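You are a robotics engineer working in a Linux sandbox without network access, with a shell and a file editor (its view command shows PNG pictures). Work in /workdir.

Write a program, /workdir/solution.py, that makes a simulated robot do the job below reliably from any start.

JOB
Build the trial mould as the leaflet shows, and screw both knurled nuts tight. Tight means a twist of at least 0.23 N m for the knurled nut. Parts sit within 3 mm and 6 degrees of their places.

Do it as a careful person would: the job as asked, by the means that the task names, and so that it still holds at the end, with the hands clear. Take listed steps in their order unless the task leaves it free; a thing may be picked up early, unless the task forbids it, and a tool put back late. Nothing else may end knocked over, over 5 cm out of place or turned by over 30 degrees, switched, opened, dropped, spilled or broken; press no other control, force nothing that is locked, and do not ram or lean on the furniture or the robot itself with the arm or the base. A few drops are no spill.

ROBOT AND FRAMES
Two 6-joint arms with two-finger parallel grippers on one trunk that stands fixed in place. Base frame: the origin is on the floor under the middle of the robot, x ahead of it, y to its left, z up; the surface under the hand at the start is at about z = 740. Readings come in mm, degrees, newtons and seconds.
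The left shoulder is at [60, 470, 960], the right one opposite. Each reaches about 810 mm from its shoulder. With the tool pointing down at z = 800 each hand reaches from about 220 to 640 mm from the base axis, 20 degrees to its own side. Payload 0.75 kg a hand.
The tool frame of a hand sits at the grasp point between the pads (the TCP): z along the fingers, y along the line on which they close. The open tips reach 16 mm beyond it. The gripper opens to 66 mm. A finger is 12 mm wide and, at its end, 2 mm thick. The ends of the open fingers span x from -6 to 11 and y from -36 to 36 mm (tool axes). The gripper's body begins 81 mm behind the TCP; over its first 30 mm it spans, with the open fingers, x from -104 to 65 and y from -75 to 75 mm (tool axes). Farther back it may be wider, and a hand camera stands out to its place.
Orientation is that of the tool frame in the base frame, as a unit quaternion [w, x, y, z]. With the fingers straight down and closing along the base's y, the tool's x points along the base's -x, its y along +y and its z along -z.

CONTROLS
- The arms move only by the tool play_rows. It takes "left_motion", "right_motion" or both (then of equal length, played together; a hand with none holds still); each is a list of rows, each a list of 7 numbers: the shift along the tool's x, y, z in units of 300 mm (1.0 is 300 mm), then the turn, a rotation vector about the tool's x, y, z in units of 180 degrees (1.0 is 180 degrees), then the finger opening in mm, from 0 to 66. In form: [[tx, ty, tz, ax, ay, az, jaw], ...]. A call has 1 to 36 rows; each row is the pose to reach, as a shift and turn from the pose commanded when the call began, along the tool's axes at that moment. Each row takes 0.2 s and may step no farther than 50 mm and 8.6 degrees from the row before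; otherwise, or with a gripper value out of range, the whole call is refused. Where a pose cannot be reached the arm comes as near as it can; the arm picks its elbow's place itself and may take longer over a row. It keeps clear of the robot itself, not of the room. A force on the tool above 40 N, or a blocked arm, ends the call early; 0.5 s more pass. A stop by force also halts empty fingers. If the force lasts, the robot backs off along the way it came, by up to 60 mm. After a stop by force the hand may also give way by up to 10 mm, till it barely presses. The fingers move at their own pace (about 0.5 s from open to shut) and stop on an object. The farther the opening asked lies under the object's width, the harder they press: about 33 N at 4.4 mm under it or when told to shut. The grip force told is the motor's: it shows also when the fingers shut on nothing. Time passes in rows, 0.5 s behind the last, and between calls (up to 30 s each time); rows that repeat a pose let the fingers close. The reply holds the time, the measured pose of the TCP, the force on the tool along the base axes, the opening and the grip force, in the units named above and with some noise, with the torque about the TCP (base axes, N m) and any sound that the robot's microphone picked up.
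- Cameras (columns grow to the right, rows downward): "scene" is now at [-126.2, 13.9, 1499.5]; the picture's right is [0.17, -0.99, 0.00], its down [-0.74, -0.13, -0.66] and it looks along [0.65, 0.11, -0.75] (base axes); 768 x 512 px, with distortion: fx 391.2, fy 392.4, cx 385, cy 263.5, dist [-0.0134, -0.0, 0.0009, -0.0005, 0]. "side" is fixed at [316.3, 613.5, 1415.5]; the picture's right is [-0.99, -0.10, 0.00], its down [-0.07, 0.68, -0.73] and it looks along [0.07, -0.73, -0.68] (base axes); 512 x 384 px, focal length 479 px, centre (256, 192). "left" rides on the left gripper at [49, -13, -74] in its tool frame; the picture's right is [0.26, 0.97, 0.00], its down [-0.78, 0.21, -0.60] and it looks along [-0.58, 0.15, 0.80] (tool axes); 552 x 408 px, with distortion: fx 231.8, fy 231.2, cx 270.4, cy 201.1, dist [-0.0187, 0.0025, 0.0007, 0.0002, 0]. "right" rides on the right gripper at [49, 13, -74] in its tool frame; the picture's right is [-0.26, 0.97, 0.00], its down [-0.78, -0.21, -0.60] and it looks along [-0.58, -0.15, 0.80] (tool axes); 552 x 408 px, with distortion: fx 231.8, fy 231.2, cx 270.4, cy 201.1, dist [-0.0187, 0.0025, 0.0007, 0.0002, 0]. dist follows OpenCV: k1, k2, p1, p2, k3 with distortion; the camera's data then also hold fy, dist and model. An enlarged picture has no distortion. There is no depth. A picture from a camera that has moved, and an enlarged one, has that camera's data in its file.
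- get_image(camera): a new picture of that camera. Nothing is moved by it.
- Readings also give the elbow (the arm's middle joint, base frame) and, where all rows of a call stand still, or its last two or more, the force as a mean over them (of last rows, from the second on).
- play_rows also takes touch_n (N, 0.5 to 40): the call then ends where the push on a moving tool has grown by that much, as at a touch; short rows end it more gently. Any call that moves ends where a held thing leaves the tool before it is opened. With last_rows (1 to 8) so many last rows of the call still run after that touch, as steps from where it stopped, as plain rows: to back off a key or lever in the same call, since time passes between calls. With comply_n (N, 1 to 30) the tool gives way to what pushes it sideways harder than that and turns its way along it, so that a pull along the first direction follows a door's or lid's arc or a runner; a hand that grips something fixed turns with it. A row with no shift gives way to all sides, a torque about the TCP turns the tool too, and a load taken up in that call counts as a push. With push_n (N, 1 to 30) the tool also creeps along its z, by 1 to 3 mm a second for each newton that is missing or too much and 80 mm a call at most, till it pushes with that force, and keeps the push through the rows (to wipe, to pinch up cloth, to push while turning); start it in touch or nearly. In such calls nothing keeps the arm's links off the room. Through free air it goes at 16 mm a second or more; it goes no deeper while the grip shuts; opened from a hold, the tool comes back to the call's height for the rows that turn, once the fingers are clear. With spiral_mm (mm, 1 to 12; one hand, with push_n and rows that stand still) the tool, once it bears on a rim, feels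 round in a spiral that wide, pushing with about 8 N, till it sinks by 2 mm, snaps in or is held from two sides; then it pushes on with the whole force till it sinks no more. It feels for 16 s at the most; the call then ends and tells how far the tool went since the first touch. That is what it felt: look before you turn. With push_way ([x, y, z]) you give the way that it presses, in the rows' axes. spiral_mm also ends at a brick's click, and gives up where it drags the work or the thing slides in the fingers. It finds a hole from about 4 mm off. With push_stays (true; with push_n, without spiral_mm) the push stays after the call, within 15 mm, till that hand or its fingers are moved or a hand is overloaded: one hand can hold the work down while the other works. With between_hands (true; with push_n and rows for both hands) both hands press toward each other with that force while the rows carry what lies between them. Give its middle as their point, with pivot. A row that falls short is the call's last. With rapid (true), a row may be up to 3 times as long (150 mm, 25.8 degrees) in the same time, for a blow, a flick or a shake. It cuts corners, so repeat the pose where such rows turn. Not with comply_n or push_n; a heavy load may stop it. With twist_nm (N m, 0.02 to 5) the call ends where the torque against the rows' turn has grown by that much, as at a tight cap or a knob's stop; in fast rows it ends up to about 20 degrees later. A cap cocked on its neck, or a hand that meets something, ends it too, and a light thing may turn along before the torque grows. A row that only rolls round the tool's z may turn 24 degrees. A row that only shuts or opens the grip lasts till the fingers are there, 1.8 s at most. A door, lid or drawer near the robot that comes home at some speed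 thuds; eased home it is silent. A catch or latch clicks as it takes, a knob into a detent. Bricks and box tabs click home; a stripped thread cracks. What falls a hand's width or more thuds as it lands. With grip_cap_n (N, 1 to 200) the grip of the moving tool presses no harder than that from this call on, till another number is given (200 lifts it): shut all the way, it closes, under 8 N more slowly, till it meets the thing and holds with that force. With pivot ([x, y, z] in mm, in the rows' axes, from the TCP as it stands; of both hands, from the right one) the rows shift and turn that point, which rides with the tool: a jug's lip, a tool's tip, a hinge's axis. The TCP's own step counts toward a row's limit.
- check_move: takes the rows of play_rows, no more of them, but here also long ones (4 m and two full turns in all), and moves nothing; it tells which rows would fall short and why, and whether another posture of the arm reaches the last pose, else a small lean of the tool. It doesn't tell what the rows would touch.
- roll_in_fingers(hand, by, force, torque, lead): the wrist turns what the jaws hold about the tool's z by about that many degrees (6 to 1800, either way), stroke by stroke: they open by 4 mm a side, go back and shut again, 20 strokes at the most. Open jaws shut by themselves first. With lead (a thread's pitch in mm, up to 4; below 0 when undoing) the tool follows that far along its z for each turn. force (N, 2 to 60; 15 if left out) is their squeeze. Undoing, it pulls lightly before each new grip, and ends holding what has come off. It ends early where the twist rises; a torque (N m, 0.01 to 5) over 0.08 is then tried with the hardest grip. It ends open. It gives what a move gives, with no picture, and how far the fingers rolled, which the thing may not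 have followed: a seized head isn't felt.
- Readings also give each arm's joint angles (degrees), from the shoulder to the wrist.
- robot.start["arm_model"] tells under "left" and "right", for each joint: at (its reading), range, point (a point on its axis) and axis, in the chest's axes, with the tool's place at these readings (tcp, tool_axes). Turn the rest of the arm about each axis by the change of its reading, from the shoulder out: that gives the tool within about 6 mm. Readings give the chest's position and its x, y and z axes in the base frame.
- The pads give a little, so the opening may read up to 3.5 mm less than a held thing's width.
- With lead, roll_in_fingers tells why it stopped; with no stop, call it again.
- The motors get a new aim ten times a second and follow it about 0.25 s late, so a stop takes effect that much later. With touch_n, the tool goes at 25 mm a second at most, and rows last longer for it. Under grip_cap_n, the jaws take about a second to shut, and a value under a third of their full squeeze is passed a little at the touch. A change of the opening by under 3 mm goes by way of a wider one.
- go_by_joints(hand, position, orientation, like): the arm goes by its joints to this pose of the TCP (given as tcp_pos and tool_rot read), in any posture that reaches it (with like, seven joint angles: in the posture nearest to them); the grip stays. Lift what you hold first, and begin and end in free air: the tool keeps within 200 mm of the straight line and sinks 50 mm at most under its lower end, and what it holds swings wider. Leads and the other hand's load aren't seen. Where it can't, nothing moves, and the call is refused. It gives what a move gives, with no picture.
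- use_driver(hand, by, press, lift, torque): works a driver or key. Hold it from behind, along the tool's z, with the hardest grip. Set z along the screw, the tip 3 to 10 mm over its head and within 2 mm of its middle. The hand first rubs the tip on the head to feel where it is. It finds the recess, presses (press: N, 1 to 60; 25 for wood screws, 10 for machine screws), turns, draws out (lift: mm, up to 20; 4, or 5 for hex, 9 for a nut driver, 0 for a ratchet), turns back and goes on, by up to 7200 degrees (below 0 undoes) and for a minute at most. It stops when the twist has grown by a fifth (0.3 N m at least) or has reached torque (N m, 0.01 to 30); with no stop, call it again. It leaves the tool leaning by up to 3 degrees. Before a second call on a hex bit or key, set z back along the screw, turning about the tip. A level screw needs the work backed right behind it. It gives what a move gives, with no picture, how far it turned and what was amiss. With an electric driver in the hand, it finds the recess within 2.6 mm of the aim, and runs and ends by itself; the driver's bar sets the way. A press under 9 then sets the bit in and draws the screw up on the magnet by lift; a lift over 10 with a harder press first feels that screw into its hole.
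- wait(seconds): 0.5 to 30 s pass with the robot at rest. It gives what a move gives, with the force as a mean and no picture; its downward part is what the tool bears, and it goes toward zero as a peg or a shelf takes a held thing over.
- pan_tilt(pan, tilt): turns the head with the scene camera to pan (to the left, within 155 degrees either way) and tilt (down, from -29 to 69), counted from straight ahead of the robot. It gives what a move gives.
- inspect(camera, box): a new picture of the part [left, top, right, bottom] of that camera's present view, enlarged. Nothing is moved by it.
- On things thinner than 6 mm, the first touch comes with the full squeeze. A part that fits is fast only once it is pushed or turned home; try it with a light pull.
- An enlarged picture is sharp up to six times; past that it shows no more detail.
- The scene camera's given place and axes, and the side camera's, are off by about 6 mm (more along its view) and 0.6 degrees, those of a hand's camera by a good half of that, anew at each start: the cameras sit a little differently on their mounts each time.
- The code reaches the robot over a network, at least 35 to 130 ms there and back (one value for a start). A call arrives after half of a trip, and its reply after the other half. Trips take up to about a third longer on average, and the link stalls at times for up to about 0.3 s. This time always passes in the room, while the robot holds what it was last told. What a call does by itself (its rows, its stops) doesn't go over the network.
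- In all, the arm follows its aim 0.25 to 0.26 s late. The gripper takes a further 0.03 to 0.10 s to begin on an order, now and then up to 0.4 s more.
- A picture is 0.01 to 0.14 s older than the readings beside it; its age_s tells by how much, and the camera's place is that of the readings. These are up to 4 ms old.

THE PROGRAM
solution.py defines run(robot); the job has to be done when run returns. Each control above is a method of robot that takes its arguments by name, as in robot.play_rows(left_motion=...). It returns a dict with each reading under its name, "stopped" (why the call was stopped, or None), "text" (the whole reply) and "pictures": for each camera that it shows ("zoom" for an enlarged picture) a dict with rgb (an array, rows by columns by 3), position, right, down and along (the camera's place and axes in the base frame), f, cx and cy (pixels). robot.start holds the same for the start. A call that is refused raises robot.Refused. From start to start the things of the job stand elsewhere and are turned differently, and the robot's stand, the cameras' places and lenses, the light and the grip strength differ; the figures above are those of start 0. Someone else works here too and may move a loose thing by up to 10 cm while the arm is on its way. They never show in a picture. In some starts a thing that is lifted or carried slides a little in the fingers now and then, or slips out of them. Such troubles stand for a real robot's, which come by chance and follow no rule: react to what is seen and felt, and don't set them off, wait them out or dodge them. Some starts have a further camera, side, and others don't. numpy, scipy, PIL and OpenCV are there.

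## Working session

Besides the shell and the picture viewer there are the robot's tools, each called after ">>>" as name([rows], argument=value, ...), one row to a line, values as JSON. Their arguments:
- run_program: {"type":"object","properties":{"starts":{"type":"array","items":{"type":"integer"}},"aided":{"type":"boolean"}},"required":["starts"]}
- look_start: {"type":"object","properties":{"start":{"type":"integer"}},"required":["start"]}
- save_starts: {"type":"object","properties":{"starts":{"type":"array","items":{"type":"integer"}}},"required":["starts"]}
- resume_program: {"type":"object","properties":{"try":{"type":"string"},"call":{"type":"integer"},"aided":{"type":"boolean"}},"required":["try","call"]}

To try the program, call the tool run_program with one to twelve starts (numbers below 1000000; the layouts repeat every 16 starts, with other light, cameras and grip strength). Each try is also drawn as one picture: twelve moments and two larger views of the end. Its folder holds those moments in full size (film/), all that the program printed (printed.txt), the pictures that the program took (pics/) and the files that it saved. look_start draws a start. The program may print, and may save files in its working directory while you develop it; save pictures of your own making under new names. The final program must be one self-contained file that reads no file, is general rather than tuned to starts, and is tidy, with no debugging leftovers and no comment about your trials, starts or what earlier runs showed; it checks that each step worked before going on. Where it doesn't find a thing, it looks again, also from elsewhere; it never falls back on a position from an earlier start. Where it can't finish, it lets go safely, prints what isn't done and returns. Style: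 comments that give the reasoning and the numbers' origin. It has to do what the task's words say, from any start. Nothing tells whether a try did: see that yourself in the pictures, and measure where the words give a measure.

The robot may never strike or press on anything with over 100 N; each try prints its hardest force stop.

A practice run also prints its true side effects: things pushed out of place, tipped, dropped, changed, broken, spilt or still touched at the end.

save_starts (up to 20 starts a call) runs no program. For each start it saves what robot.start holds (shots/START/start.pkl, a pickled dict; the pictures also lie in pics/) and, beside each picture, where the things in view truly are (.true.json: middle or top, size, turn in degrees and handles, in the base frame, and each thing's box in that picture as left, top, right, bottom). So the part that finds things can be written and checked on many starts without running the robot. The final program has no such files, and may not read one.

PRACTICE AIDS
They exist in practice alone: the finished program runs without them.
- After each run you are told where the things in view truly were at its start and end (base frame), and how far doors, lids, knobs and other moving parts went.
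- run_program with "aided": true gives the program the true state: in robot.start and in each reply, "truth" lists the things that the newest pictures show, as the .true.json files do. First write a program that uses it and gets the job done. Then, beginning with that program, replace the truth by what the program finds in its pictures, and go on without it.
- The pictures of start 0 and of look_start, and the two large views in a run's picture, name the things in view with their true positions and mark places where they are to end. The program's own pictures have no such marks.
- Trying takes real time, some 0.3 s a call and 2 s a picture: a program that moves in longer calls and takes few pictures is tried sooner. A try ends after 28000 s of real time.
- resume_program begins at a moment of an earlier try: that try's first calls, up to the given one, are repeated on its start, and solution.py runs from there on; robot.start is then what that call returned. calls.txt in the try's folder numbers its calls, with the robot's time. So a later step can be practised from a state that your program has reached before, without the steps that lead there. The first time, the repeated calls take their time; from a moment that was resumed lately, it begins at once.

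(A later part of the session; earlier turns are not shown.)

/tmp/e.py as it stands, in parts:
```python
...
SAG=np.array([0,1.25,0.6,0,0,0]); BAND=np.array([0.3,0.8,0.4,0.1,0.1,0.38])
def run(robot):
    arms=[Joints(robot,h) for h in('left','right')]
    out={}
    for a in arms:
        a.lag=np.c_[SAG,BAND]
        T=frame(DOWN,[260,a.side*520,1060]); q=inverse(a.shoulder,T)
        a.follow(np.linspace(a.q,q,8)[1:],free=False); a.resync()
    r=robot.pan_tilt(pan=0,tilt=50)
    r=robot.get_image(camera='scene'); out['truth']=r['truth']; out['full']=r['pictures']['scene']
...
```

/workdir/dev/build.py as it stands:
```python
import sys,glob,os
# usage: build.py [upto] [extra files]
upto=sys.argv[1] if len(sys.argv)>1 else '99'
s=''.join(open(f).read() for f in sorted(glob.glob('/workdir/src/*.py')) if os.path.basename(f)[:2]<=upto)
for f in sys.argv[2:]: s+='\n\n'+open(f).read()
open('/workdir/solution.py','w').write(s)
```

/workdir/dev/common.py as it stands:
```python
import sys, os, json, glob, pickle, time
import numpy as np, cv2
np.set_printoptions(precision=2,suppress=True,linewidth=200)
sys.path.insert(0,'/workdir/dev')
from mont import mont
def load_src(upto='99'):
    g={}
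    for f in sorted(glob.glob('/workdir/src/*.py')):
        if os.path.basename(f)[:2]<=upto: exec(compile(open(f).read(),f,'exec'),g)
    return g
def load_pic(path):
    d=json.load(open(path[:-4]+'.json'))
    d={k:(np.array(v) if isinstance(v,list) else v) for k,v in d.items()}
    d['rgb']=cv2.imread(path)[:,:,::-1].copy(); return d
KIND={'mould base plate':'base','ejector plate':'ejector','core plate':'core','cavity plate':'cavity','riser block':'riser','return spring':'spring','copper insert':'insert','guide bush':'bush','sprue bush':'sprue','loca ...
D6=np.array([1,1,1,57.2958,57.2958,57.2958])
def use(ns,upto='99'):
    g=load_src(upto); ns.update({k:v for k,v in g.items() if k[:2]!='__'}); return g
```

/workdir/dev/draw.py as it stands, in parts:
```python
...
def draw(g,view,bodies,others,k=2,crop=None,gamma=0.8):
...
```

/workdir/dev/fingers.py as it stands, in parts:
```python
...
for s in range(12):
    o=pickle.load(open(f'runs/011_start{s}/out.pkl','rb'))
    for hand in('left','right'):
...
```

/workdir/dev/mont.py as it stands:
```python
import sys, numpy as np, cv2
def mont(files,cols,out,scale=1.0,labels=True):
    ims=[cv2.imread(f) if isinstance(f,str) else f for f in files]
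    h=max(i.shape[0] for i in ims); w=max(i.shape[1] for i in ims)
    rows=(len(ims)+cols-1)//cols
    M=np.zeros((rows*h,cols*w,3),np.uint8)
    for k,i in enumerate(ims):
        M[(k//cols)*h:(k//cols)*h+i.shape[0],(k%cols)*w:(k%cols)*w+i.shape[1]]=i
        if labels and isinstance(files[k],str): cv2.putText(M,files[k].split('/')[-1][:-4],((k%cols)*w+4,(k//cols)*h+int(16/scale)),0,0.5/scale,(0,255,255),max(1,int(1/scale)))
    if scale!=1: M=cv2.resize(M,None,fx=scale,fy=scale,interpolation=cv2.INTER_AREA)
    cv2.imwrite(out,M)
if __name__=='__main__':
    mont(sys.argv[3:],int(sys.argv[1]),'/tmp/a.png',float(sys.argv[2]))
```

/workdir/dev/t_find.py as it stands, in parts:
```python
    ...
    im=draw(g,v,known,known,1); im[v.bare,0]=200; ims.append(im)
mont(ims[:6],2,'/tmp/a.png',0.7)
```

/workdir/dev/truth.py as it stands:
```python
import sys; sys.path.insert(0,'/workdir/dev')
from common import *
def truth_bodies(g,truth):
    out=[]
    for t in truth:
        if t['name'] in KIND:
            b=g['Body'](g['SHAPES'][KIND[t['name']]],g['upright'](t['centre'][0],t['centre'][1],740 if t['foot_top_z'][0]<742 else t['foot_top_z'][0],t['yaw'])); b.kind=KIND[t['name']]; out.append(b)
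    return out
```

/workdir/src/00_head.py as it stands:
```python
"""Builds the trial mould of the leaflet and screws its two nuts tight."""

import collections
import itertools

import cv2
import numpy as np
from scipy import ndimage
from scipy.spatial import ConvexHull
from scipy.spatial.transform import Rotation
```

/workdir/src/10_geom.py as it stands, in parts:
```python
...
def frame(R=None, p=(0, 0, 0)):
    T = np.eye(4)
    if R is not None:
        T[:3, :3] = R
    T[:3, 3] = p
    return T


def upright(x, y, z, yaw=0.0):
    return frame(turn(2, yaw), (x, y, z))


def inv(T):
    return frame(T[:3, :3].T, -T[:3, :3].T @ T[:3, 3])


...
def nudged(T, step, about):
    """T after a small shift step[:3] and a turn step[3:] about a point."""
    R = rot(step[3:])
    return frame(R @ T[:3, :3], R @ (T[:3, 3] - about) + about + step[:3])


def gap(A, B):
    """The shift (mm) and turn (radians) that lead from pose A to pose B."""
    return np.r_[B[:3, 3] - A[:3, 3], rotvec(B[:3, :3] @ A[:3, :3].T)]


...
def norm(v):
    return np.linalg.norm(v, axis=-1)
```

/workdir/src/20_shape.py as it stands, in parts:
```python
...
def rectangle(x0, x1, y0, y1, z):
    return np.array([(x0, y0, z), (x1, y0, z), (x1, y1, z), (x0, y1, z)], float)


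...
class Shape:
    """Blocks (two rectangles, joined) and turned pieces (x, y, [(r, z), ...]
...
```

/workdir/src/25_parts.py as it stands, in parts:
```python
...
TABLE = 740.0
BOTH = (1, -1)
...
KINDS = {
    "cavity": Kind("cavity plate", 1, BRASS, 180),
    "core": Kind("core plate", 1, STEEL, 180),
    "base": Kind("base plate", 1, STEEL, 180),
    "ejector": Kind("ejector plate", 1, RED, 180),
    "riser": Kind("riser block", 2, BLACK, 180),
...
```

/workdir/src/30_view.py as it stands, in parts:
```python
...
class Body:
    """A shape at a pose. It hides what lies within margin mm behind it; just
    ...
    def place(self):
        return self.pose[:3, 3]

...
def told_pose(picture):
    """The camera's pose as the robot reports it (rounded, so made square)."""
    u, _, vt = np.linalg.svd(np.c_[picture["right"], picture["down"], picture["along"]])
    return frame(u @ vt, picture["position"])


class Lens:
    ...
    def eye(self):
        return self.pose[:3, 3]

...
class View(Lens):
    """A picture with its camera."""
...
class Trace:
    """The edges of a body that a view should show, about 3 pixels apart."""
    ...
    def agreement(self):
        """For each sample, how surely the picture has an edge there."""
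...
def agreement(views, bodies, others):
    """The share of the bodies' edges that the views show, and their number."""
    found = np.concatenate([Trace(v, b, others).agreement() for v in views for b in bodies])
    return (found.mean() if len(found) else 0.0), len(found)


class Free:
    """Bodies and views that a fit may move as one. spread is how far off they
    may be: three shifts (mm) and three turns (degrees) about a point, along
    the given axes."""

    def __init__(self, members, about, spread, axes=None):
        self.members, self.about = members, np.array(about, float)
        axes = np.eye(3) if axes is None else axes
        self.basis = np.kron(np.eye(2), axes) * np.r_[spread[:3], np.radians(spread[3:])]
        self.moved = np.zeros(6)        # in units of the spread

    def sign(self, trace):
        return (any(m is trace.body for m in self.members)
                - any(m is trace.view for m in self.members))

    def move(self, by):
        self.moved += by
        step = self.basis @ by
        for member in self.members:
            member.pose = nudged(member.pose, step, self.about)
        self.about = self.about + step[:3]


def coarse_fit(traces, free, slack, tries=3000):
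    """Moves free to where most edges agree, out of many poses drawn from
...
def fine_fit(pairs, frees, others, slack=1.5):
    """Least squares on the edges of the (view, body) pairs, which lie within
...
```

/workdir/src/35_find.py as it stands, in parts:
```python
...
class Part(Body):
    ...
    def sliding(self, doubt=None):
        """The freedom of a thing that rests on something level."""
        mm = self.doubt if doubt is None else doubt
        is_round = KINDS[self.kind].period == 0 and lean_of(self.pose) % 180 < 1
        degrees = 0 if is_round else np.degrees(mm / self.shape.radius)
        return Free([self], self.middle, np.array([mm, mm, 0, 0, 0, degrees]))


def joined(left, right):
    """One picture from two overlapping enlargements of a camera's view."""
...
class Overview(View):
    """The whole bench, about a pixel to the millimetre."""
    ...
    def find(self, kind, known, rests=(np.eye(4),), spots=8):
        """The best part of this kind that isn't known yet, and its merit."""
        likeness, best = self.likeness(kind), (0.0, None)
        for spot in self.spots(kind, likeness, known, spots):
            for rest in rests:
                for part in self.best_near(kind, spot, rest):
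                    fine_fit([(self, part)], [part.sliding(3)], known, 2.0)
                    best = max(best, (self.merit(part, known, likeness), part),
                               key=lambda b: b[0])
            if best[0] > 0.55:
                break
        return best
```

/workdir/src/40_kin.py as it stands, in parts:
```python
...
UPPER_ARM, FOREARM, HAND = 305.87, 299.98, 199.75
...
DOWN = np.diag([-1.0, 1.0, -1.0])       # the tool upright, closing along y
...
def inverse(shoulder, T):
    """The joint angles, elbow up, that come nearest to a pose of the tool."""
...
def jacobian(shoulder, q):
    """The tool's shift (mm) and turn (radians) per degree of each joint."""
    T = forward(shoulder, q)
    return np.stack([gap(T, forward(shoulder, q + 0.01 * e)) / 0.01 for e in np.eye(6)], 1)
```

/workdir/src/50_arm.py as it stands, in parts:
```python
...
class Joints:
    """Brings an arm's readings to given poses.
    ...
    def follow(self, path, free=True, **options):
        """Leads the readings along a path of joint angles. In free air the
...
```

```bash
cd /workdir; sed -i 's/if best\[0\] > 0.55:/if best[0] > 0.62:/' src/35_find.py
cat > src/42_hand.py <<'E'


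# The gripper in its tool frame, measured in the cameras' pictures; a finger's y
# counts from its pad. The pads' middle lies 2.5 mm off the TCP along x.
TIP, PAD_X = 16.5, 2.5
WEDGE = np.vstack([rectangle(-17, 15.3, 4, 20.9, -24.8), rectangle(-2.7, 7.9, 0, 0.2, TIP)])
FINGER = [np.vstack([rectangle(-17, 15.3, 1, 21, -24.8), rectangle(-3.5, 8.5, 0, 2, TIP)]),
          np.vstack([rectangle(-25, 22, 2, 27, -45), rectangle(-17, 17, 1, 22, -24.8)]),
          box(-25, 22, 2, 27, -81, -45)]
OUTLINES = {s: Shape([WEDGE * (1, s, 1)]) for s in BOTH}
FINGERS = {s: Shape([block * (1, s, 1) for block in FINGER]) for s in BOTH}
PALM = Shape([box(-23, 23, -75, 75, -111, -81),          # the fingers' rail
              box(23, 66, -28, 28, -100, -70),           # the camera
              box(-104, -23, -32, 32, -145, -97),        # the housing opposite
              box(-40, 35, -38, 38, -HAND - 30, -111)])
FOREARM_TUBE = Shape([], [(0, 0, [(38, 0), (38, FOREARM)])])


def gripper(tool, opening, margin=1.5):
    return [Body(PALM, tool, margin)] + [
        Body(FINGERS[s], tool @ upright(0, s * opening / 2, 0), margin) for s in BOTH]


class Calibration:
    """Where a tool truly is, given where it is read.

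    The difference is taken as a Gaussian process: an offset of each joint, part
    fixed and part changing slowly with posture, and a rigid offset between the
    robot's frame and that of the head's pictures. Every look of the hand's
    camera at known parts adds a sample.
    """

    FIXED = np.array([0.4, 0.6, 0.6, 0.6, 0.8, 0.6])        # degrees per joint
    CHANGING = np.array([0.1, 0.15, 0.2, 0.2, 0.3, 0.2])
    OVER = np.array([40.0, 30, 30, 40, 30, 120])            # degrees of posture
    SCATTER = np.r_[0.3, 0.3, 0.3, np.radians([0.12, 0.12, 0.12])]

    def __init__(self, shoulder):
        self.shoulder = shoulder
        self.samples, self.offsets, self.noises = [], [], []
        self.weights = np.zeros((0, 0))

    def describe(self, read):
        q = inverse(self.shoulder, read)
        rigid = np.eye(6)
        rigid[:3, 3:] = np.cross(np.eye(3), read[:3, 3] - (480, 0, TABLE)).T
        return q, jacobian(self.shoulder, q), rigid * np.r_[7, 7, 4, np.radians([0.5] * 3)]

    def kernel(self, a, b):
        near = np.exp(-0.5 * (((a[0] - b[0]) / self.OVER) ** 2).sum())
        return (a[1] * (self.FIXED ** 2 + near * self.CHANGING ** 2)) @ b[1].T + a[2] @ b[2].T

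    def add(self, read, true, covariance):
        self.samples.append(self.describe(read))
        self.offsets.append(gap(read, true))
        self.noises.append(covariance + np.diag(self.SCATTER ** 2))
        K = np.block([[self.kernel(a, b) for b in self.samples] for a in self.samples])
        self.weights = np.linalg.inv(K + block_diag(*self.noises))

    def offset(self, read):
        """The expected offset at this reading, and its covariance."""
        here = self.describe(read)
        k = np.hstack([np.zeros((6, 0))] + [self.kernel(here, s) for s in self.samples])
        gain = k @ self.weights
        return (gain @ np.ravel(self.offsets),
                self.kernel(here, here) - gain @ k.T + np.diag(self.SCATTER ** 2))

    def true(self, read):
        return nudged(read, self.offset(read)[0], read[:3, 3])

    def reading(self, true):
        """The reading at which the tool is truly at this pose."""
        read = true
        for _ in range(2):
            read = nudged(true, -self.offset(read)[0], true[:3, 3])
        return read
E
sed -i 's/^from scipy.spatial import ConvexHull/from scipy.linalg import block_diag\nfrom scipy.spatial import ConvexHull/' src/00_head.py
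python - <<'E'
s=open('src/30_view.py').read()
s=s.replace('''    may be: three shifts (mm) and three turns (degrees) about a point, along
    the given axes."""''','''    may be: three shifts (mm) and three turns (degrees) about a point, along
    the given axes; or a covariance of these, in mm and radians."""''')
s=s.replace('''        axes = np.eye(3) if axes is None else axes
        self.basis = np.kron(np.eye(2), axes) * np.r_[spread[:3], np.radians(spread[3:])]
''','''        if np.ndim(spread) == 2:
            self.basis = np.linalg.cholesky(spread)
        else:
            self.basis = np.kron(np.eye(2), axes) * np.r_[spread[:3], np.radians(spread[3:])]
''').replace("spread, axes=None):","spread, axes=np.eye(3)):")
open('src/30_view.py','w').write(s)
E
cat > dev/t_cal.py <<'E'
import sys; sys.path.insert(0,'/workdir/dev')
from common import *
from truth import *
g=use(globals()); from draw import draw
ims=[]; out={}
for s in range(12):
    o=pickle.load(open(f'runs/011_start{s}/out.pkl','rb'))
    p=joined(*o['tiles']); v=Overview(p,told_pose(p)); known=[]
    for k,K in KINDS.items():
        for i in range(K.count): known.append(v.find(k,known)[1])
    # camera: turn about the bench middle keeps the parts' images in place
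    f=Free([v],v.eye,np.array([6,6,8,.5,.5,.5])); 
    for it in range(2): C=fine_fit([(v,b) for b in known],[f]+[b.sliding(15) for b in known],known,1.0)
    B=truth_bodies(g,o['truth']); P=np.array([min(known,key=lambda q:norm(q.place-b.place)).place[:2] for b in B]); Q=np.array([b.place[:2] for b in B])
    A=np.linalg.lstsq(np.c_[Q-Q.mean(0),np.ones(len(Q))],P-Q,rcond=None)[0]
    print(s,'cam',f.moved*[6,6,8,.5,.5,.5],'affine%',100*A[:2].ravel(),A[2],'res',(P-Q-np.c_[Q-Q.mean(0),np.ones(len(Q))]@A).std(0))
    for hand in('left','right'):
        H=[h for h in o['hand'] if h[0]==hand]; sh=np.array([60,470*(1 if hand=='left' else -1),960.]); cal=Calibration(sh)
        M=inv(H[0][1])@told_pose(H[0][3]); w=View(H[0][3],M); pairs=[(w,Body(OUTLINES[s],upright(0,s*H[0][2]/2,0))) for s in BOTH]
        fr=Free([w],w.eye,np.array([3.5,3.5,3.5,.3,.3,.3])); coarse_fit([Trace(a,b,[]) for a,b in pairs],fr,1,1000); fine_fit(pairs,[fr],[]); M=w.pose
        for k,(_,read,width,pic) in enumerate(H):
            e,cov=cal.offset(read); T=cal.true(read); w=View(pic,T@M); hb=gripper(T,width)
            fr=Free([w]+hb,T[:3,3],cov); t0=time.time()
            coarse_fit([Trace(w,b,known+hb) for b in known],fr,1,1500); t1=time.time()
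            seen=[b for b in known if len(Trace(w,b,known+hb))>10]
            C=fine_fit([(w,b) for b in seen],[fr]+[b.sliding(.6) for b in seen],known+hb)
            T2=w.pose@inv(M); c=fr.basis@C[:6,:6]@fr.basis.T; cal.add(read,T2,c)
            print('   ',hand[0],k,gap(read,T2)*D6,'innov',gap(T,T2)*D6,'ag %.2f %d'%agreement([w],seen,known+hb),'%.1f %.1f'%(t1-t0,time.time()-t1)) if s<4 else 0
            out.setdefault((s,hand),[]).append((read,T2,c,agreement([w],seen,known+hb)[0]))
            if s==1: ims.append(draw(g,w,seen,known+hb,1))
pickle.dump(out,open('/tmp/cal.pkl','wb'))
mont(ims,4,'/tmp/a.png',0.85)
E
python dev/t_cal.py
```

```text
0 cam [ 3.01  0.13 -2.14 -0.08  0.21  0.04] affine% [-0.28  0.75 -0.75  0.13] [-0.95  2.37] res [0.56 0.23]Traceback (most recent call last):
  File "/workdir/dev/t_cal.py", line 28, in <module>
    print('   ',hand[0],k,gap(read,T2)*D6,'innov',gap(T,T2)*D6,'ag %.2f %d'%agreement([w],seen,known+hb),'%.1f %.1f'%(t1-t0,time.time()-t1)) if s<4 else 0
                                                                            ~~~~~~~~~^^^^^^^^^^^^^^^^^^^
  File "/workdir/src/30_view.py", line 194, in agreement
    found = np.concatenate([Trace(v, b, others).agreement() for v in views for b in bodies])
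ValueError: need at least one array to concatenate
```

View /tmp/a.png

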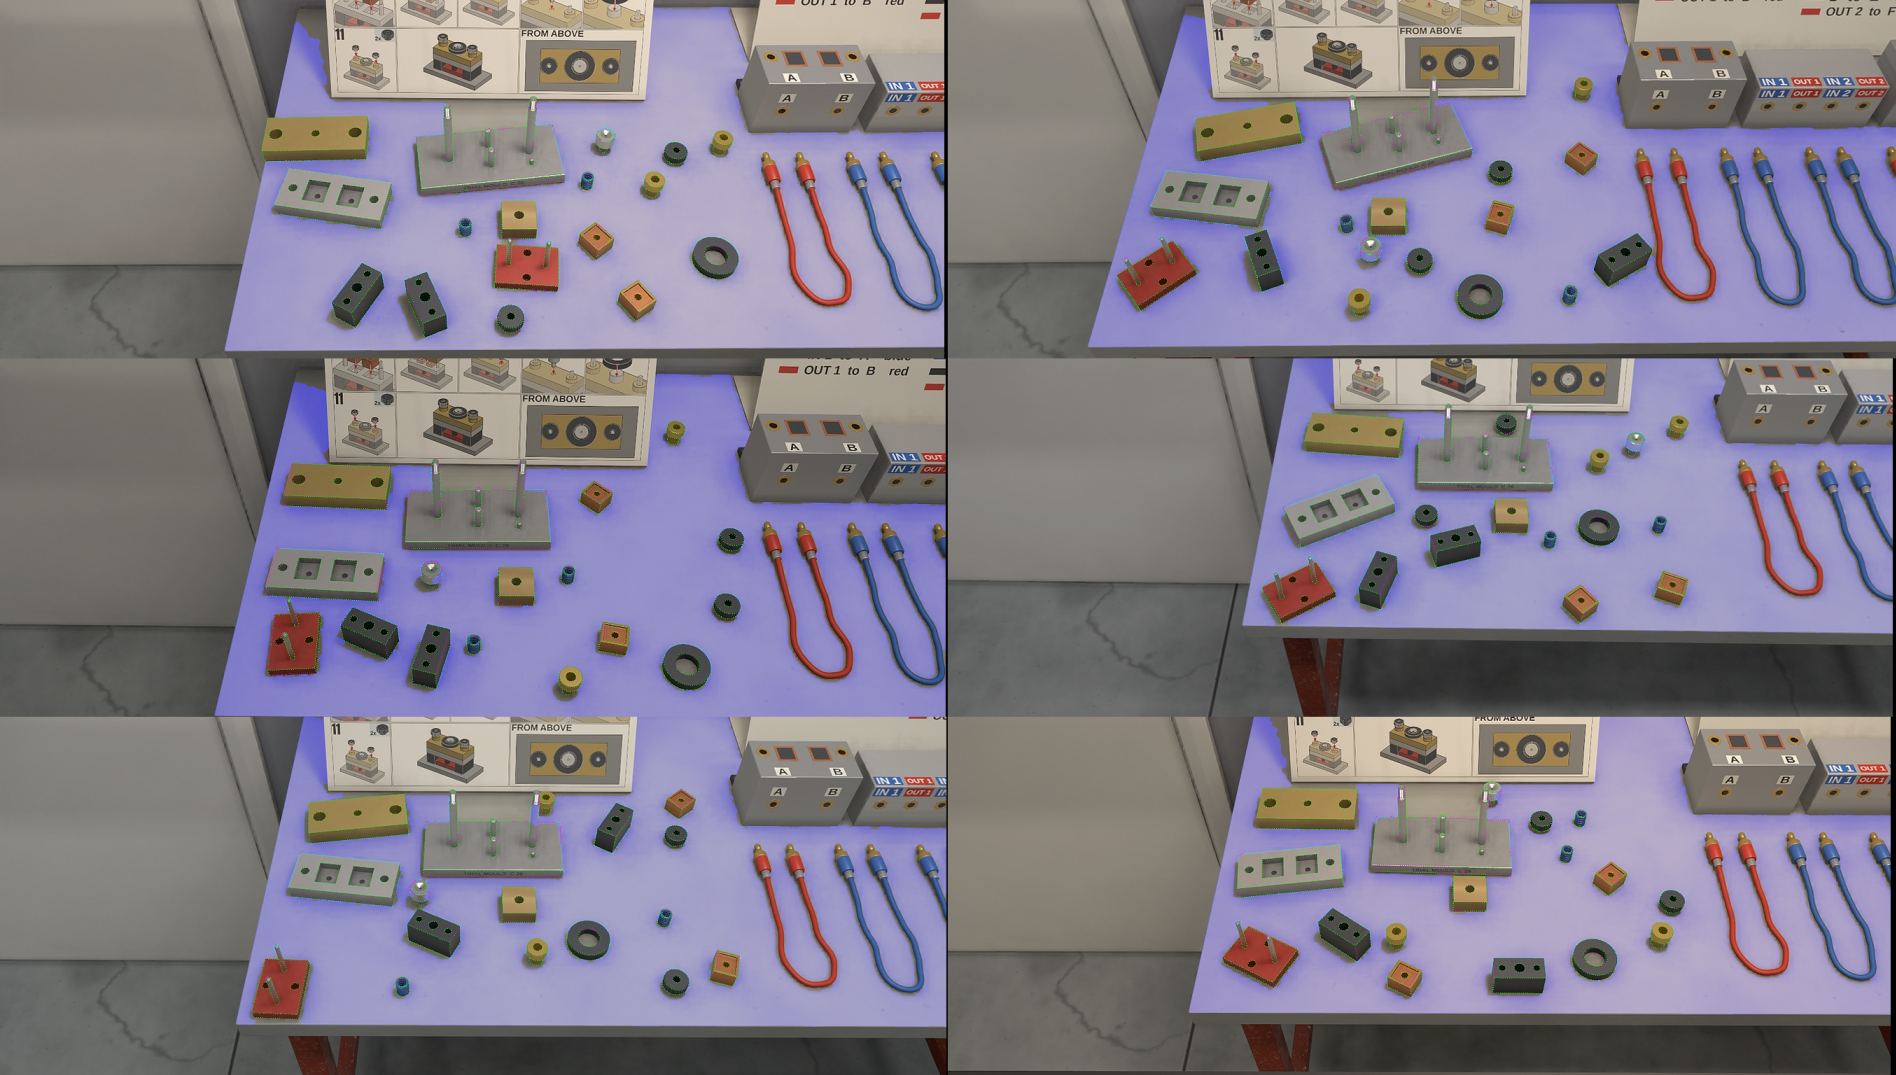

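```bash
cd /workdir; sed -i 's/hb=gripper(T,width)$/hb=gripper(T,width)[1:]/' dev/t_cal.py; sed -i 's/    found = np.concatenate(\[Trace(v, b, others).agreement() for v in views for b in bodies\])/    found = np.concatenate([[]] + [Trace(v, b, others).agreement()\n                                   for v in views for b in bodies])/' src/30_view.py; python dev/t_cal.py; python - <<'E'
import sys; sys.path.insert(0,'/workdir/dev')
from common import *
use(globals())
o=pickle.load(open('/tmp/cal.pkl','rb'))
E=np.array([[gap(r,t)*D6 for r,t,c,a in v] for v in o.values()]); print(E.mean((0,1)),E.std((0,1)),abs(E).max((0,1))); print(np.array([[a for *_,a in v] for v in o.values()]).T)
E
```

```text
0 cam [ 3.01  0.13 -2.14 -0.08  0.21  0.04] affine% [-0.28  0.75 -0.75  0.13] [-0.95  2.37] res [0.56 0.23]
    l 0 [-2.37  2.7   0.34 -0.37  0.52  0.04] innov [-2.37  2.7   0.34 -0.37  0.52  0.04] ag 0.83 1120 0.5 0.2
    l 1 [-1.72  1.62  0.53 -0.19  0.63 -0.03] innov [ 0.68 -1.11 -0.08  0.14  0.12 -0.03] ag 0.82 919 0.2 0.2
    l 2 [-1.64  3.24  0.94 -0.31  0.47  0.13] innov [ 0.32  1.06  0.53 -0.04 -0.09  0.15] ag 0.80 686 0.2 0.2
    l 3 [-0.98  4.01  0.62 -0.32  0.11 -0.14] innov [ 0.1   1.07  0.23 -0.11 -0.31 -0.18] ag 0.74 440 0.1 0.1
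    r 0 [ 0.59  0.03  0.13 -0.95  0.56  0.83] innov [ 0.59  0.03  0.13 -0.95  0.56  0.83] ag 0.68 1282 0.4 0.2
    r 1 [ 0.63  1.54 -0.63 -1.34  0.59  0.74] innov [ 0.12  1.49 -0.39 -0.41  0.13 -0.02] ag 0.66 1245 0.2 0.3
    r 2 [ 1.08  0.34 -0.11 -0.8   0.42  0.84] innov [ 0.35 -0.74  0.1   0.31 -0.15  0.12] ag 0.61 912 0.2 0.2
    r 3 [-0.49  1.88 -2.7  -0.98  0.39  0.82] innov [-1.32  0.21 -0.29  0.24  0.09  0.14] ag 0.68 533 0.1 0.1
1 cam [ 2.03 -0.47  3.01  0.09  0.3  -0.03] affine% [-0.04  0.56 -0.77  0.18] [ 4.89 -4.55] res [0.56 0.31]
    l 0 [ 3.75 -1.91  1.39 -0.34  1.69  3.52] innov [ 3.75 -1.91  1.39 -0.34  1.69  3.52] ag 0.74 1448 0.4 0.3
    l 1 [ 4.7  -2.29  2.46 -0.28  2.2   3.19] innov [-0.68 -0.57  1.15 -0.04  0.56 -0.02] ag 0.76 1044 0.3 0.2
    l 2 [ 5.39 -1.52  2.02 -0.69  1.75  3.19] innov [ 0.75 -0.13  0.7  -0.32 -0.07  0.01] ag 0.74 818 0.3 0.1
    l 3 [ 6.96  0.3   0.16 -1.37  2.6   2.91] innov [-1.18 -0.99  0.12 -0.38  0.27  0.05] ag 0.71 336 0.1 0.1
    r 0 [ 4.75 -3.15  3.11  3.66  2.46 -2.99] innov [ 4.75 -3.15  3.11  3.66  2.46 -2.99] ag 0.73 781 0.5 0.1
    r 1 [ 4.31 -2.02  2.4   3.24  2.9  -2.41] innov [-0.53  1.36 -2.52 -0.11  0.36  0.16] ag 0.73 827 0.2 0.2
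    r 2 [ 5.66 -3.33  1.78  4.14  2.57 -2.19] innov [ 0.62 -0.26 -1.06  0.75  0.04  0.28] ag 0.71 702 0.1 0.1
    r 3 [ 8.7  -7.35  2.57  4.17  2.38 -1.89] innov [ 0.51 -0.59 -0.38  0.26 -0.43  0.05] ag 0.66 671 0.1 0.1
2 cam [ 0.68  2.24  4.64 -0.42  0.26  0.16] affine% [-0.34  0.27 -0.02  0.02] [-2.63  1.31] res [0.61 0.38]
    l 0 [ 3.85 11.2  -1.81  6.37 -1.02  1.85] innov [ 3.85 11.2  -1.81  6.37 -1.02  1.85] ag 0.80 956 0.4 0.2
    l 1 [ 4.44  9.85 -3.58  6.48 -1.71  2.63] innov [-3.14 -0.74  1.15  0.41 -0.43  0.52] ag 0.75 886 0.3 0.1
    l 2 [ 3.53 11.03 -3.14  6.64 -1.62  2.65] innov [-0.59 -0.01 -0.45  0.38 -0.41  0.3 ] ag 0.79 1110 0.3 0.2
    l 3 [ -1.17   4.37 -11.45   4.94   0.37   2.4 ] innov [-5.52 -4.98 -2.16 -0.76  1.   -0.06] ag 0.70 632 0.1 0.1
    r 0 [-3.76  1.43 -0.32  1.17  0.3  -0.16] innov [-3.76  1.43 -0.32  1.17  0.3  -0.16] ag 0.75 1054 0.4 0.2
    r 1 [-3.7   3.01  0.67  1.    0.4  -0.1 ] innov [ 0.4   1.68  0.48 -0.11  0.05 -0.02] ag 0.74 781 0.1 0.2
    r 2 [-2.71  1.35 -0.89  0.85  0.38 -0.16] innov [ 0.91 -0.71 -0.98 -0.19  0.05 -0.05] ag 0.70 1035 0.3 0.2
    r 3 [-2.8   0.65 -0.76  1.07  0.32 -0.02] innov [ 0.07 -0.83 -1.4   0.11  0.    0.06] ag 0.68 820 0.2 0.1
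3 cam [ 7.66 -1.17  1.42  0.13  0.72 -0.02] affine% [-0.04 -0.53  0.54  0.26] [ 9.11 -2.26] res [0.59 0.24]
    l 0 [ 6.09 -7.46  1.26 -2.92 -0.39 -0.3 ] innov [ 6.09 -7.46  1.26 -2.92 -0.39 -0.3 ] ag 0.79 1229 0.4 0.2
    l 1 [ 5.39 -9.18  1.24 -3.1   0.38 -0.63] innov [ 0.86 -1.99 -1.17 -0.25  0.55 -0.23] ag 0.75 1088 0.2 0.1
    l 2 [ 7.41 -7.61  1.37 -3.41 -0.53 -0.51] innov [ 1.41  0.16 -0.06 -0.56 -0.39 -0.01] ag 0.75 1113 0.2 0.1
    l 3 [ 7.23 -5.18  4.96 -2.56 -0.71 -0.41] innov [ 0.8   1.16 -0.38  0.28 -0.16  0.13] ag 0.69 841 0.2 0.2
    r 0 [ 8.7   0.23  1.1   0.82 -0.97 -0.28] innov [ 8.7   0.23  1.1   0.82 -0.97 -0.28] ag 0.72 1221 0.3 0.2
    r 1 [ 8.96  2.2   1.6   0.53 -1.02 -0.33] innov [ 0.56  1.97  0.23 -0.31 -0.15 -0.05] ag 0.77 757 0.1 0.1
    r 2 [10.11  0.29  1.05  0.59 -0.84 -0.3 ] innov [ 1.38 -0.34 -0.47 -0.01  0.14  0.03] ag 0.69 1034 0.2 0.1
    r 3 [ 8.33  0.32  1.25  0.8  -1.04 -0.35] innov [-1.12  0.33 -2.15  0.19 -0.1  -0.02] ag 0.65 799 0.1 0.1
4 cam [-1.21  3.26  2.17 -0.58 -0.03  0.2 ] affine% [-0.37  1.74 -1.82 -0.06] [-7.88  8.52] res [0.54 0.34]
5 cam [-5.63  1.43 10.13 -0.05 -0.08  0.01] affine% [-0.18  0.71 -0.57  0.05] [-9.24  6.  ] res [0.7  0.27]
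6 cam [ 6.48  3.04 10.8  -0.49  0.9   0.08] affine% [-0.22 -0.83  0.39 -0.43] [ 8.92 -2.86] res [0.74 2.24]
7 cam [ 1.78  1.62  2.49 -0.31  0.25  0.12] affine% [-0.3   0.15 -0.27  0.17] [3.7  2.48] res [0.77 0.31]
8 cam [ 7.56 -0.13  1.53 -0.07  0.77  0.06] affine% [-0.13  0.11 -0.14 -0.02] [-1.23  0.73] res [0.57 0.33]
9 cam [ 7.61 -0.1  -3.29 -0.    0.57  0.  ] affine% [-0.35 -1.07  1.03 -0.02] [-1.08 -4.92] res [0.6  0.37]
10 cam [  0.29   3.46 -10.1   -0.67  -0.3    0.22] affine% [-0.19  0.12  0.17  0.06] [-10.12   4.63] res [0.68 0.28]
11 cam [ 2.15 -1.45  5.53  0.28  0.36 -0.08] affine% [-0.71 -1.52  1.68  0.05] [-5.09 -4.53] res [0.67 0.3 ]
[-1.15  1.77  0.42  0.62  0.44 -0.16] [6.19 6.89 2.42 2.11 1.69 1.85] [12.38 16.   11.45  6.64  4.    4.5 ]
[[0.83 0.68 0.74 0.73 0.8  0.75 0.79 0.72 0.76 0.74 0.77 0.77 0.79 0.68 0.7  0.73 0.82 0.72 0.79 0.72 0.8  0.74 0.75 0.77]
 [0.82 0.66 0.76 0.73 0.75 0.74 0.75 0.77 0.76 0.72 0.79 0.77 0.72 0.68 0.72 0.72 0.82 0.75 0.76 0.74 0.75 0.71 0.75 0.8 ]
 [0.8  0.61 0.74 0.71 0.79 0.7  0.75 0.69 0.72 0.73 0.73 0.75 0.77 0.61 0.7  0.7  0.81 0.72 0.7  0.65 0.78 0.72 0.71 0.76]
 [0.74 0.68 0.71 0.66 0.7  0.68 0.69 0.65 0.71 0.71 0.76 0.71 0.75 0.74 0.72 0.72 0.76 0.76 0.7  0.67 0.65 0.67 0.74 0.74]]
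```

View /tmp/a.png

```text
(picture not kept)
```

```bash
cd /workdir; cat > dev/t_gp.py <<'E'
import sys; sys.path.insert(0,'/workdir/dev')
from common import *
use(globals())
from scipy.optimize import minimize
o=pickle.load(open('/tmp/cal.pkl','rb'))
D=[]
for (s,h),v in o.items():
    sd=1 if h=='left' else -1
    c=Calibration(np.array([60,470*sd,960.])); D.append(([c.describe(r) for r,*_ in v],np.ravel([gap(r,t) for r,t,*_ in v]),block_diag(*[x[2] for x in v]),c,sd,[r for r,*_ in v]))
def nll(p,show=False):
    e=np.exp(p[:22]); F=e[:6]; CH=e[6:12]; pin=e[12]; sc=np.r_[[e[13]]*3,np.radians([e[14]]*3)]; rg=np.r_[e[15],e[15],e[16],np.radians([e[17],e[17],e[18]])]/np.r_[7,7,4,np.radians([.5]*3)]
    tool=np.r_[[e[19]]*3,np.radians([e[20]]*3)]
    tot=0; inn=[]
    for S,y,N,c,sd,R in D:
        q0=inverse(c.shoulder,frame(DOWN,[p[22]*100,sd*p[23]*100,p[24]*100])); J0=jacobian(c.shoulder,q0)[:3]
        P=np.diag(F**2); P=P-P@J0.T@np.linalg.inv(J0@P@J0.T+np.eye(3)*pin**2)@J0@P
        A=np.vstack([s[1] for s in S]); G=np.vstack([s[2]*rg for s in S]); Q=np.array([s[0] for s in S]); Tm=np.vstack([np.kron(np.eye(2),r[:3,:3])*tool for r in R])
        near=np.exp(-.5*(((Q[:,None]-Q[None])/(c.OVER*e[21]))**2).sum(2))
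        K=A@P@A.T+((A*CH**2)@A.T)*np.kron(near,np.ones((6,6)))+G@G.T+Tm@Tm.T+N+np.diag(np.tile(sc**2,4))
        tot+=.5*y@np.linalg.solve(K,y)+.5*np.linalg.slogdet(K)[1]
        if show: inn.append([(y[6*k:6*k+6]-K[6*k:6*k+6,:6*k]@np.linalg.solve(K[:6*k,:6*k],y[:6*k]))*D6 for k in(1,2,3)])
    if show: print('F',F,'CH',CH,'pin',pin,'scatter',e[13:15],'rigid',e[15:19],'tool',e[19:21],'over',e[21],'nominal',p[22:]); print(np.std(inn,0))
    return tot+0.05*((p-p0)**2).sum()
p0=np.r_[np.log([1,2,2,2,2,2, .1,.15,.2,.2,.3,.2, 5,.3,.12,6,2,.4,.6,.3,.2,1]),4,1.5,8.5]
r=minimize(nll,p0,method='L-BFGS-B',options=dict(maxiter=30)); print(nll(p0),r.fun); nll(r.x,True)
E
timeout 500 python dev/t_gp.py
```

```text
-987.9370540725266 -1201.7676968121762
F [1.2  0.07 0.07 2.43 7.72 2.01] CH [0.03 0.14 0.02 0.05 0.16 0.04] pin 5.856025362498731 scatter [0.03 0.03] rigid [5.51 0.35 0.34 0.12] tool [0.58 0.12] over 4.00362154546814 nominal [4.98 0.58 8.56]
[[0.63 1.32 0.63 0.23 0.22 0.12]
 [0.53 0.43 0.48 0.14 0.17 0.09]
 [0.65 0.9  0.75 0.21 0.17 0.09]]
```

```bash
cd /workdir; cat dev/exp_base.py | head -40; python - <<'E'
import pickle
st=pickle.load(open('shots/4/start.pkl','rb')); print(st.keys()); print(st['arm_model']['left']['range'],st['arm_model']['right']['range'])
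print(st['pictures']['scene'].keys(), st['head pan, tilt'] if 'head pan, tilt' in st else '')
E
```

```text
import numpy as np, pickle, time
from scipy.spatial.transform import Rotation as Rot
from PIL import Image
np.set_printoptions(precision=2,suppress=True,linewidth=200)
def proj(p,X):
    d=np.array(X)-p['position']; z=d@p['along']
    return np.array([p['cx']+p['f']*(d@p['right'])/z, p['cy']+p['f']*(d@p['down'])/z])
def q2R(q): return Rot.from_quat([q[1],q[2],q[3],q[0]]).as_matrix()
def R2q(R):
    q=Rot.from_matrix(R).as_quat(); return [float(q[3]),float(q[0]),float(q[1]),float(q[2])]
DOWN=np.diag([-1.,1,-1])
def Rz(a): return Rot.from_euler('z',a,degrees=True).as_matrix()
def Ry(a): return Rot.from_euler('y',a,degrees=True).as_matrix()
def Rx(a): return Rot.from_euler('x',a,degrees=True).as_matrix()
LOG=[]
class A:
    def __init__(s,robot,h): s.r=robot; s.h=h; s.jaw=66; s.last=robot.start
    def joints(s,p,R,**k):
        s.last=s.r.go_by_joints(hand=s.h,position=[float(x) for x in p],orientation=R2q(R),**k); s.p=np.array(p,float); s.R=R.copy(); return s.last
    def rows(s,poses,**k):
        rows=[list(s.R.T@(np.array(p)-s.p)/300)+list(Rot.from_matrix(s.R.T@R).as_rotvec()/np.pi)+[s.jaw] for p,R in poses]
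        s.last=s.r.play_rows(**{s.h+'_motion':[[float(x) for x in r] for r in rows]},**k)
        s.p=np.array(poses[-1][0],float); s.R=poses[-1][1]; return s.last
    def move(s,p,R=None,step=30,hold=0,**k):
        R=s.R if R is None else R; p=np.array(p,float)
        rv=Rot.from_matrix(s.R.T@R).as_rotvec()
        n=int(max(1,np.ceil(np.linalg.norm(p-s.p)/step),np.ceil(np.degrees(np.linalg.norm(rv))/8)))
        return s.rows([(s.p+(p-s.p)*i/n,s.R@Rot.from_rotvec(rv*i/n).as_matrix()) for i in range(1,n+1)]+[(p,R)]*hold,**k)
    def pos(s): return np.array(s.last[s.h+'_tcp_pos'])
    def rot(s): return q2R(s.last[s.h+'_tool_rot'])
    def err(s): return np.r_[s.pos()-s.p, np.degrees(Rot.from_matrix(s.rot()@s.R.T).as_rotvec())]
def strip(r): return {k:v for k,v in r.items() if k not in('pictures',)}
dict_keys(['stopped', 'text', 'time', 'left_tcp_pos', 'left_tool_rot', 'left_ft_force', 'left_wrist_torque', 'left_gripper_width', 'left_gripper_force', 'left_joint angles', 'left_elbow', 'right_tcp_pos', 'right_tool_rot', 'right_ft_force', 'right_wrist_torque', 'right_gripper_width', 'right_gripper_force', 'right_joint angles', 'right_elbow', 'chest position', 'chest axes', 'head pan, tilt', 'pictures', 'arm_model'])
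[[-175.0, 175.0], [-104.0, 70.0], [0.0, 0.0], [2.0, 178.0], [-175.0, 175.0], [-105.0, 126.0], [-175.0, 175.0]] [[-175.0, 175.0], [-104.0, 70.0], [0.0, 0.0], [2.0, 178.0], [-175.0, 175.0], [-105.0, 126.0], [-175.0, 175.0]]
dict_keys(['position', 'right', 'down', 'along', 'f', 'cx', 'cy', 'fy', 'dist', 'model', 'age_s', 'rgb']) [-3.5, 51.9]
```

```bash
cd /workdir; python - <<'E'
s=open('/tmp/e.py').read()
s=s.replace("def run(robot):","""LOG=[]
_send=Joints.send
def send(self,*a,**k):
    r=_send(self,*a,**k)
    if self.in_step: LOG.append((self.hand,inverse(self.shoulder,self.command),self.q,jacobian(self.shoulder,self.q),self.force,np.array(self.reply[self.hand+'_wrist_torque'])))
    return r
Joints.send=send
def run(robot):""").replace("    pickle.dump(out,","""    rng=np.random.default_rng(0)
    for a in arms:
        q=inverse(a.shoulder,frame(DOWN,[400,a.side*200,930])); a.follow(np.linspace(a.q,q,10)[1:],free=False)
        for i in range(14):
            c=q+rng.choice([-1,1],6)*np.array([1,1.5,1.5,2,2,3]); a.send([c,c,c]); q=c
        T=frame(DOWN,[260,a.side*520,1060]); a.follow(np.linspace(a.q,inverse(a.shoulder,T),10)[1:],free=False)
    out['log']=LOG
    pickle.dump(out,""")
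open('/tmp/e.py','w').write(s)
E
python dev/build.py 99 /tmp/e.py
```

```text
(no output)
```

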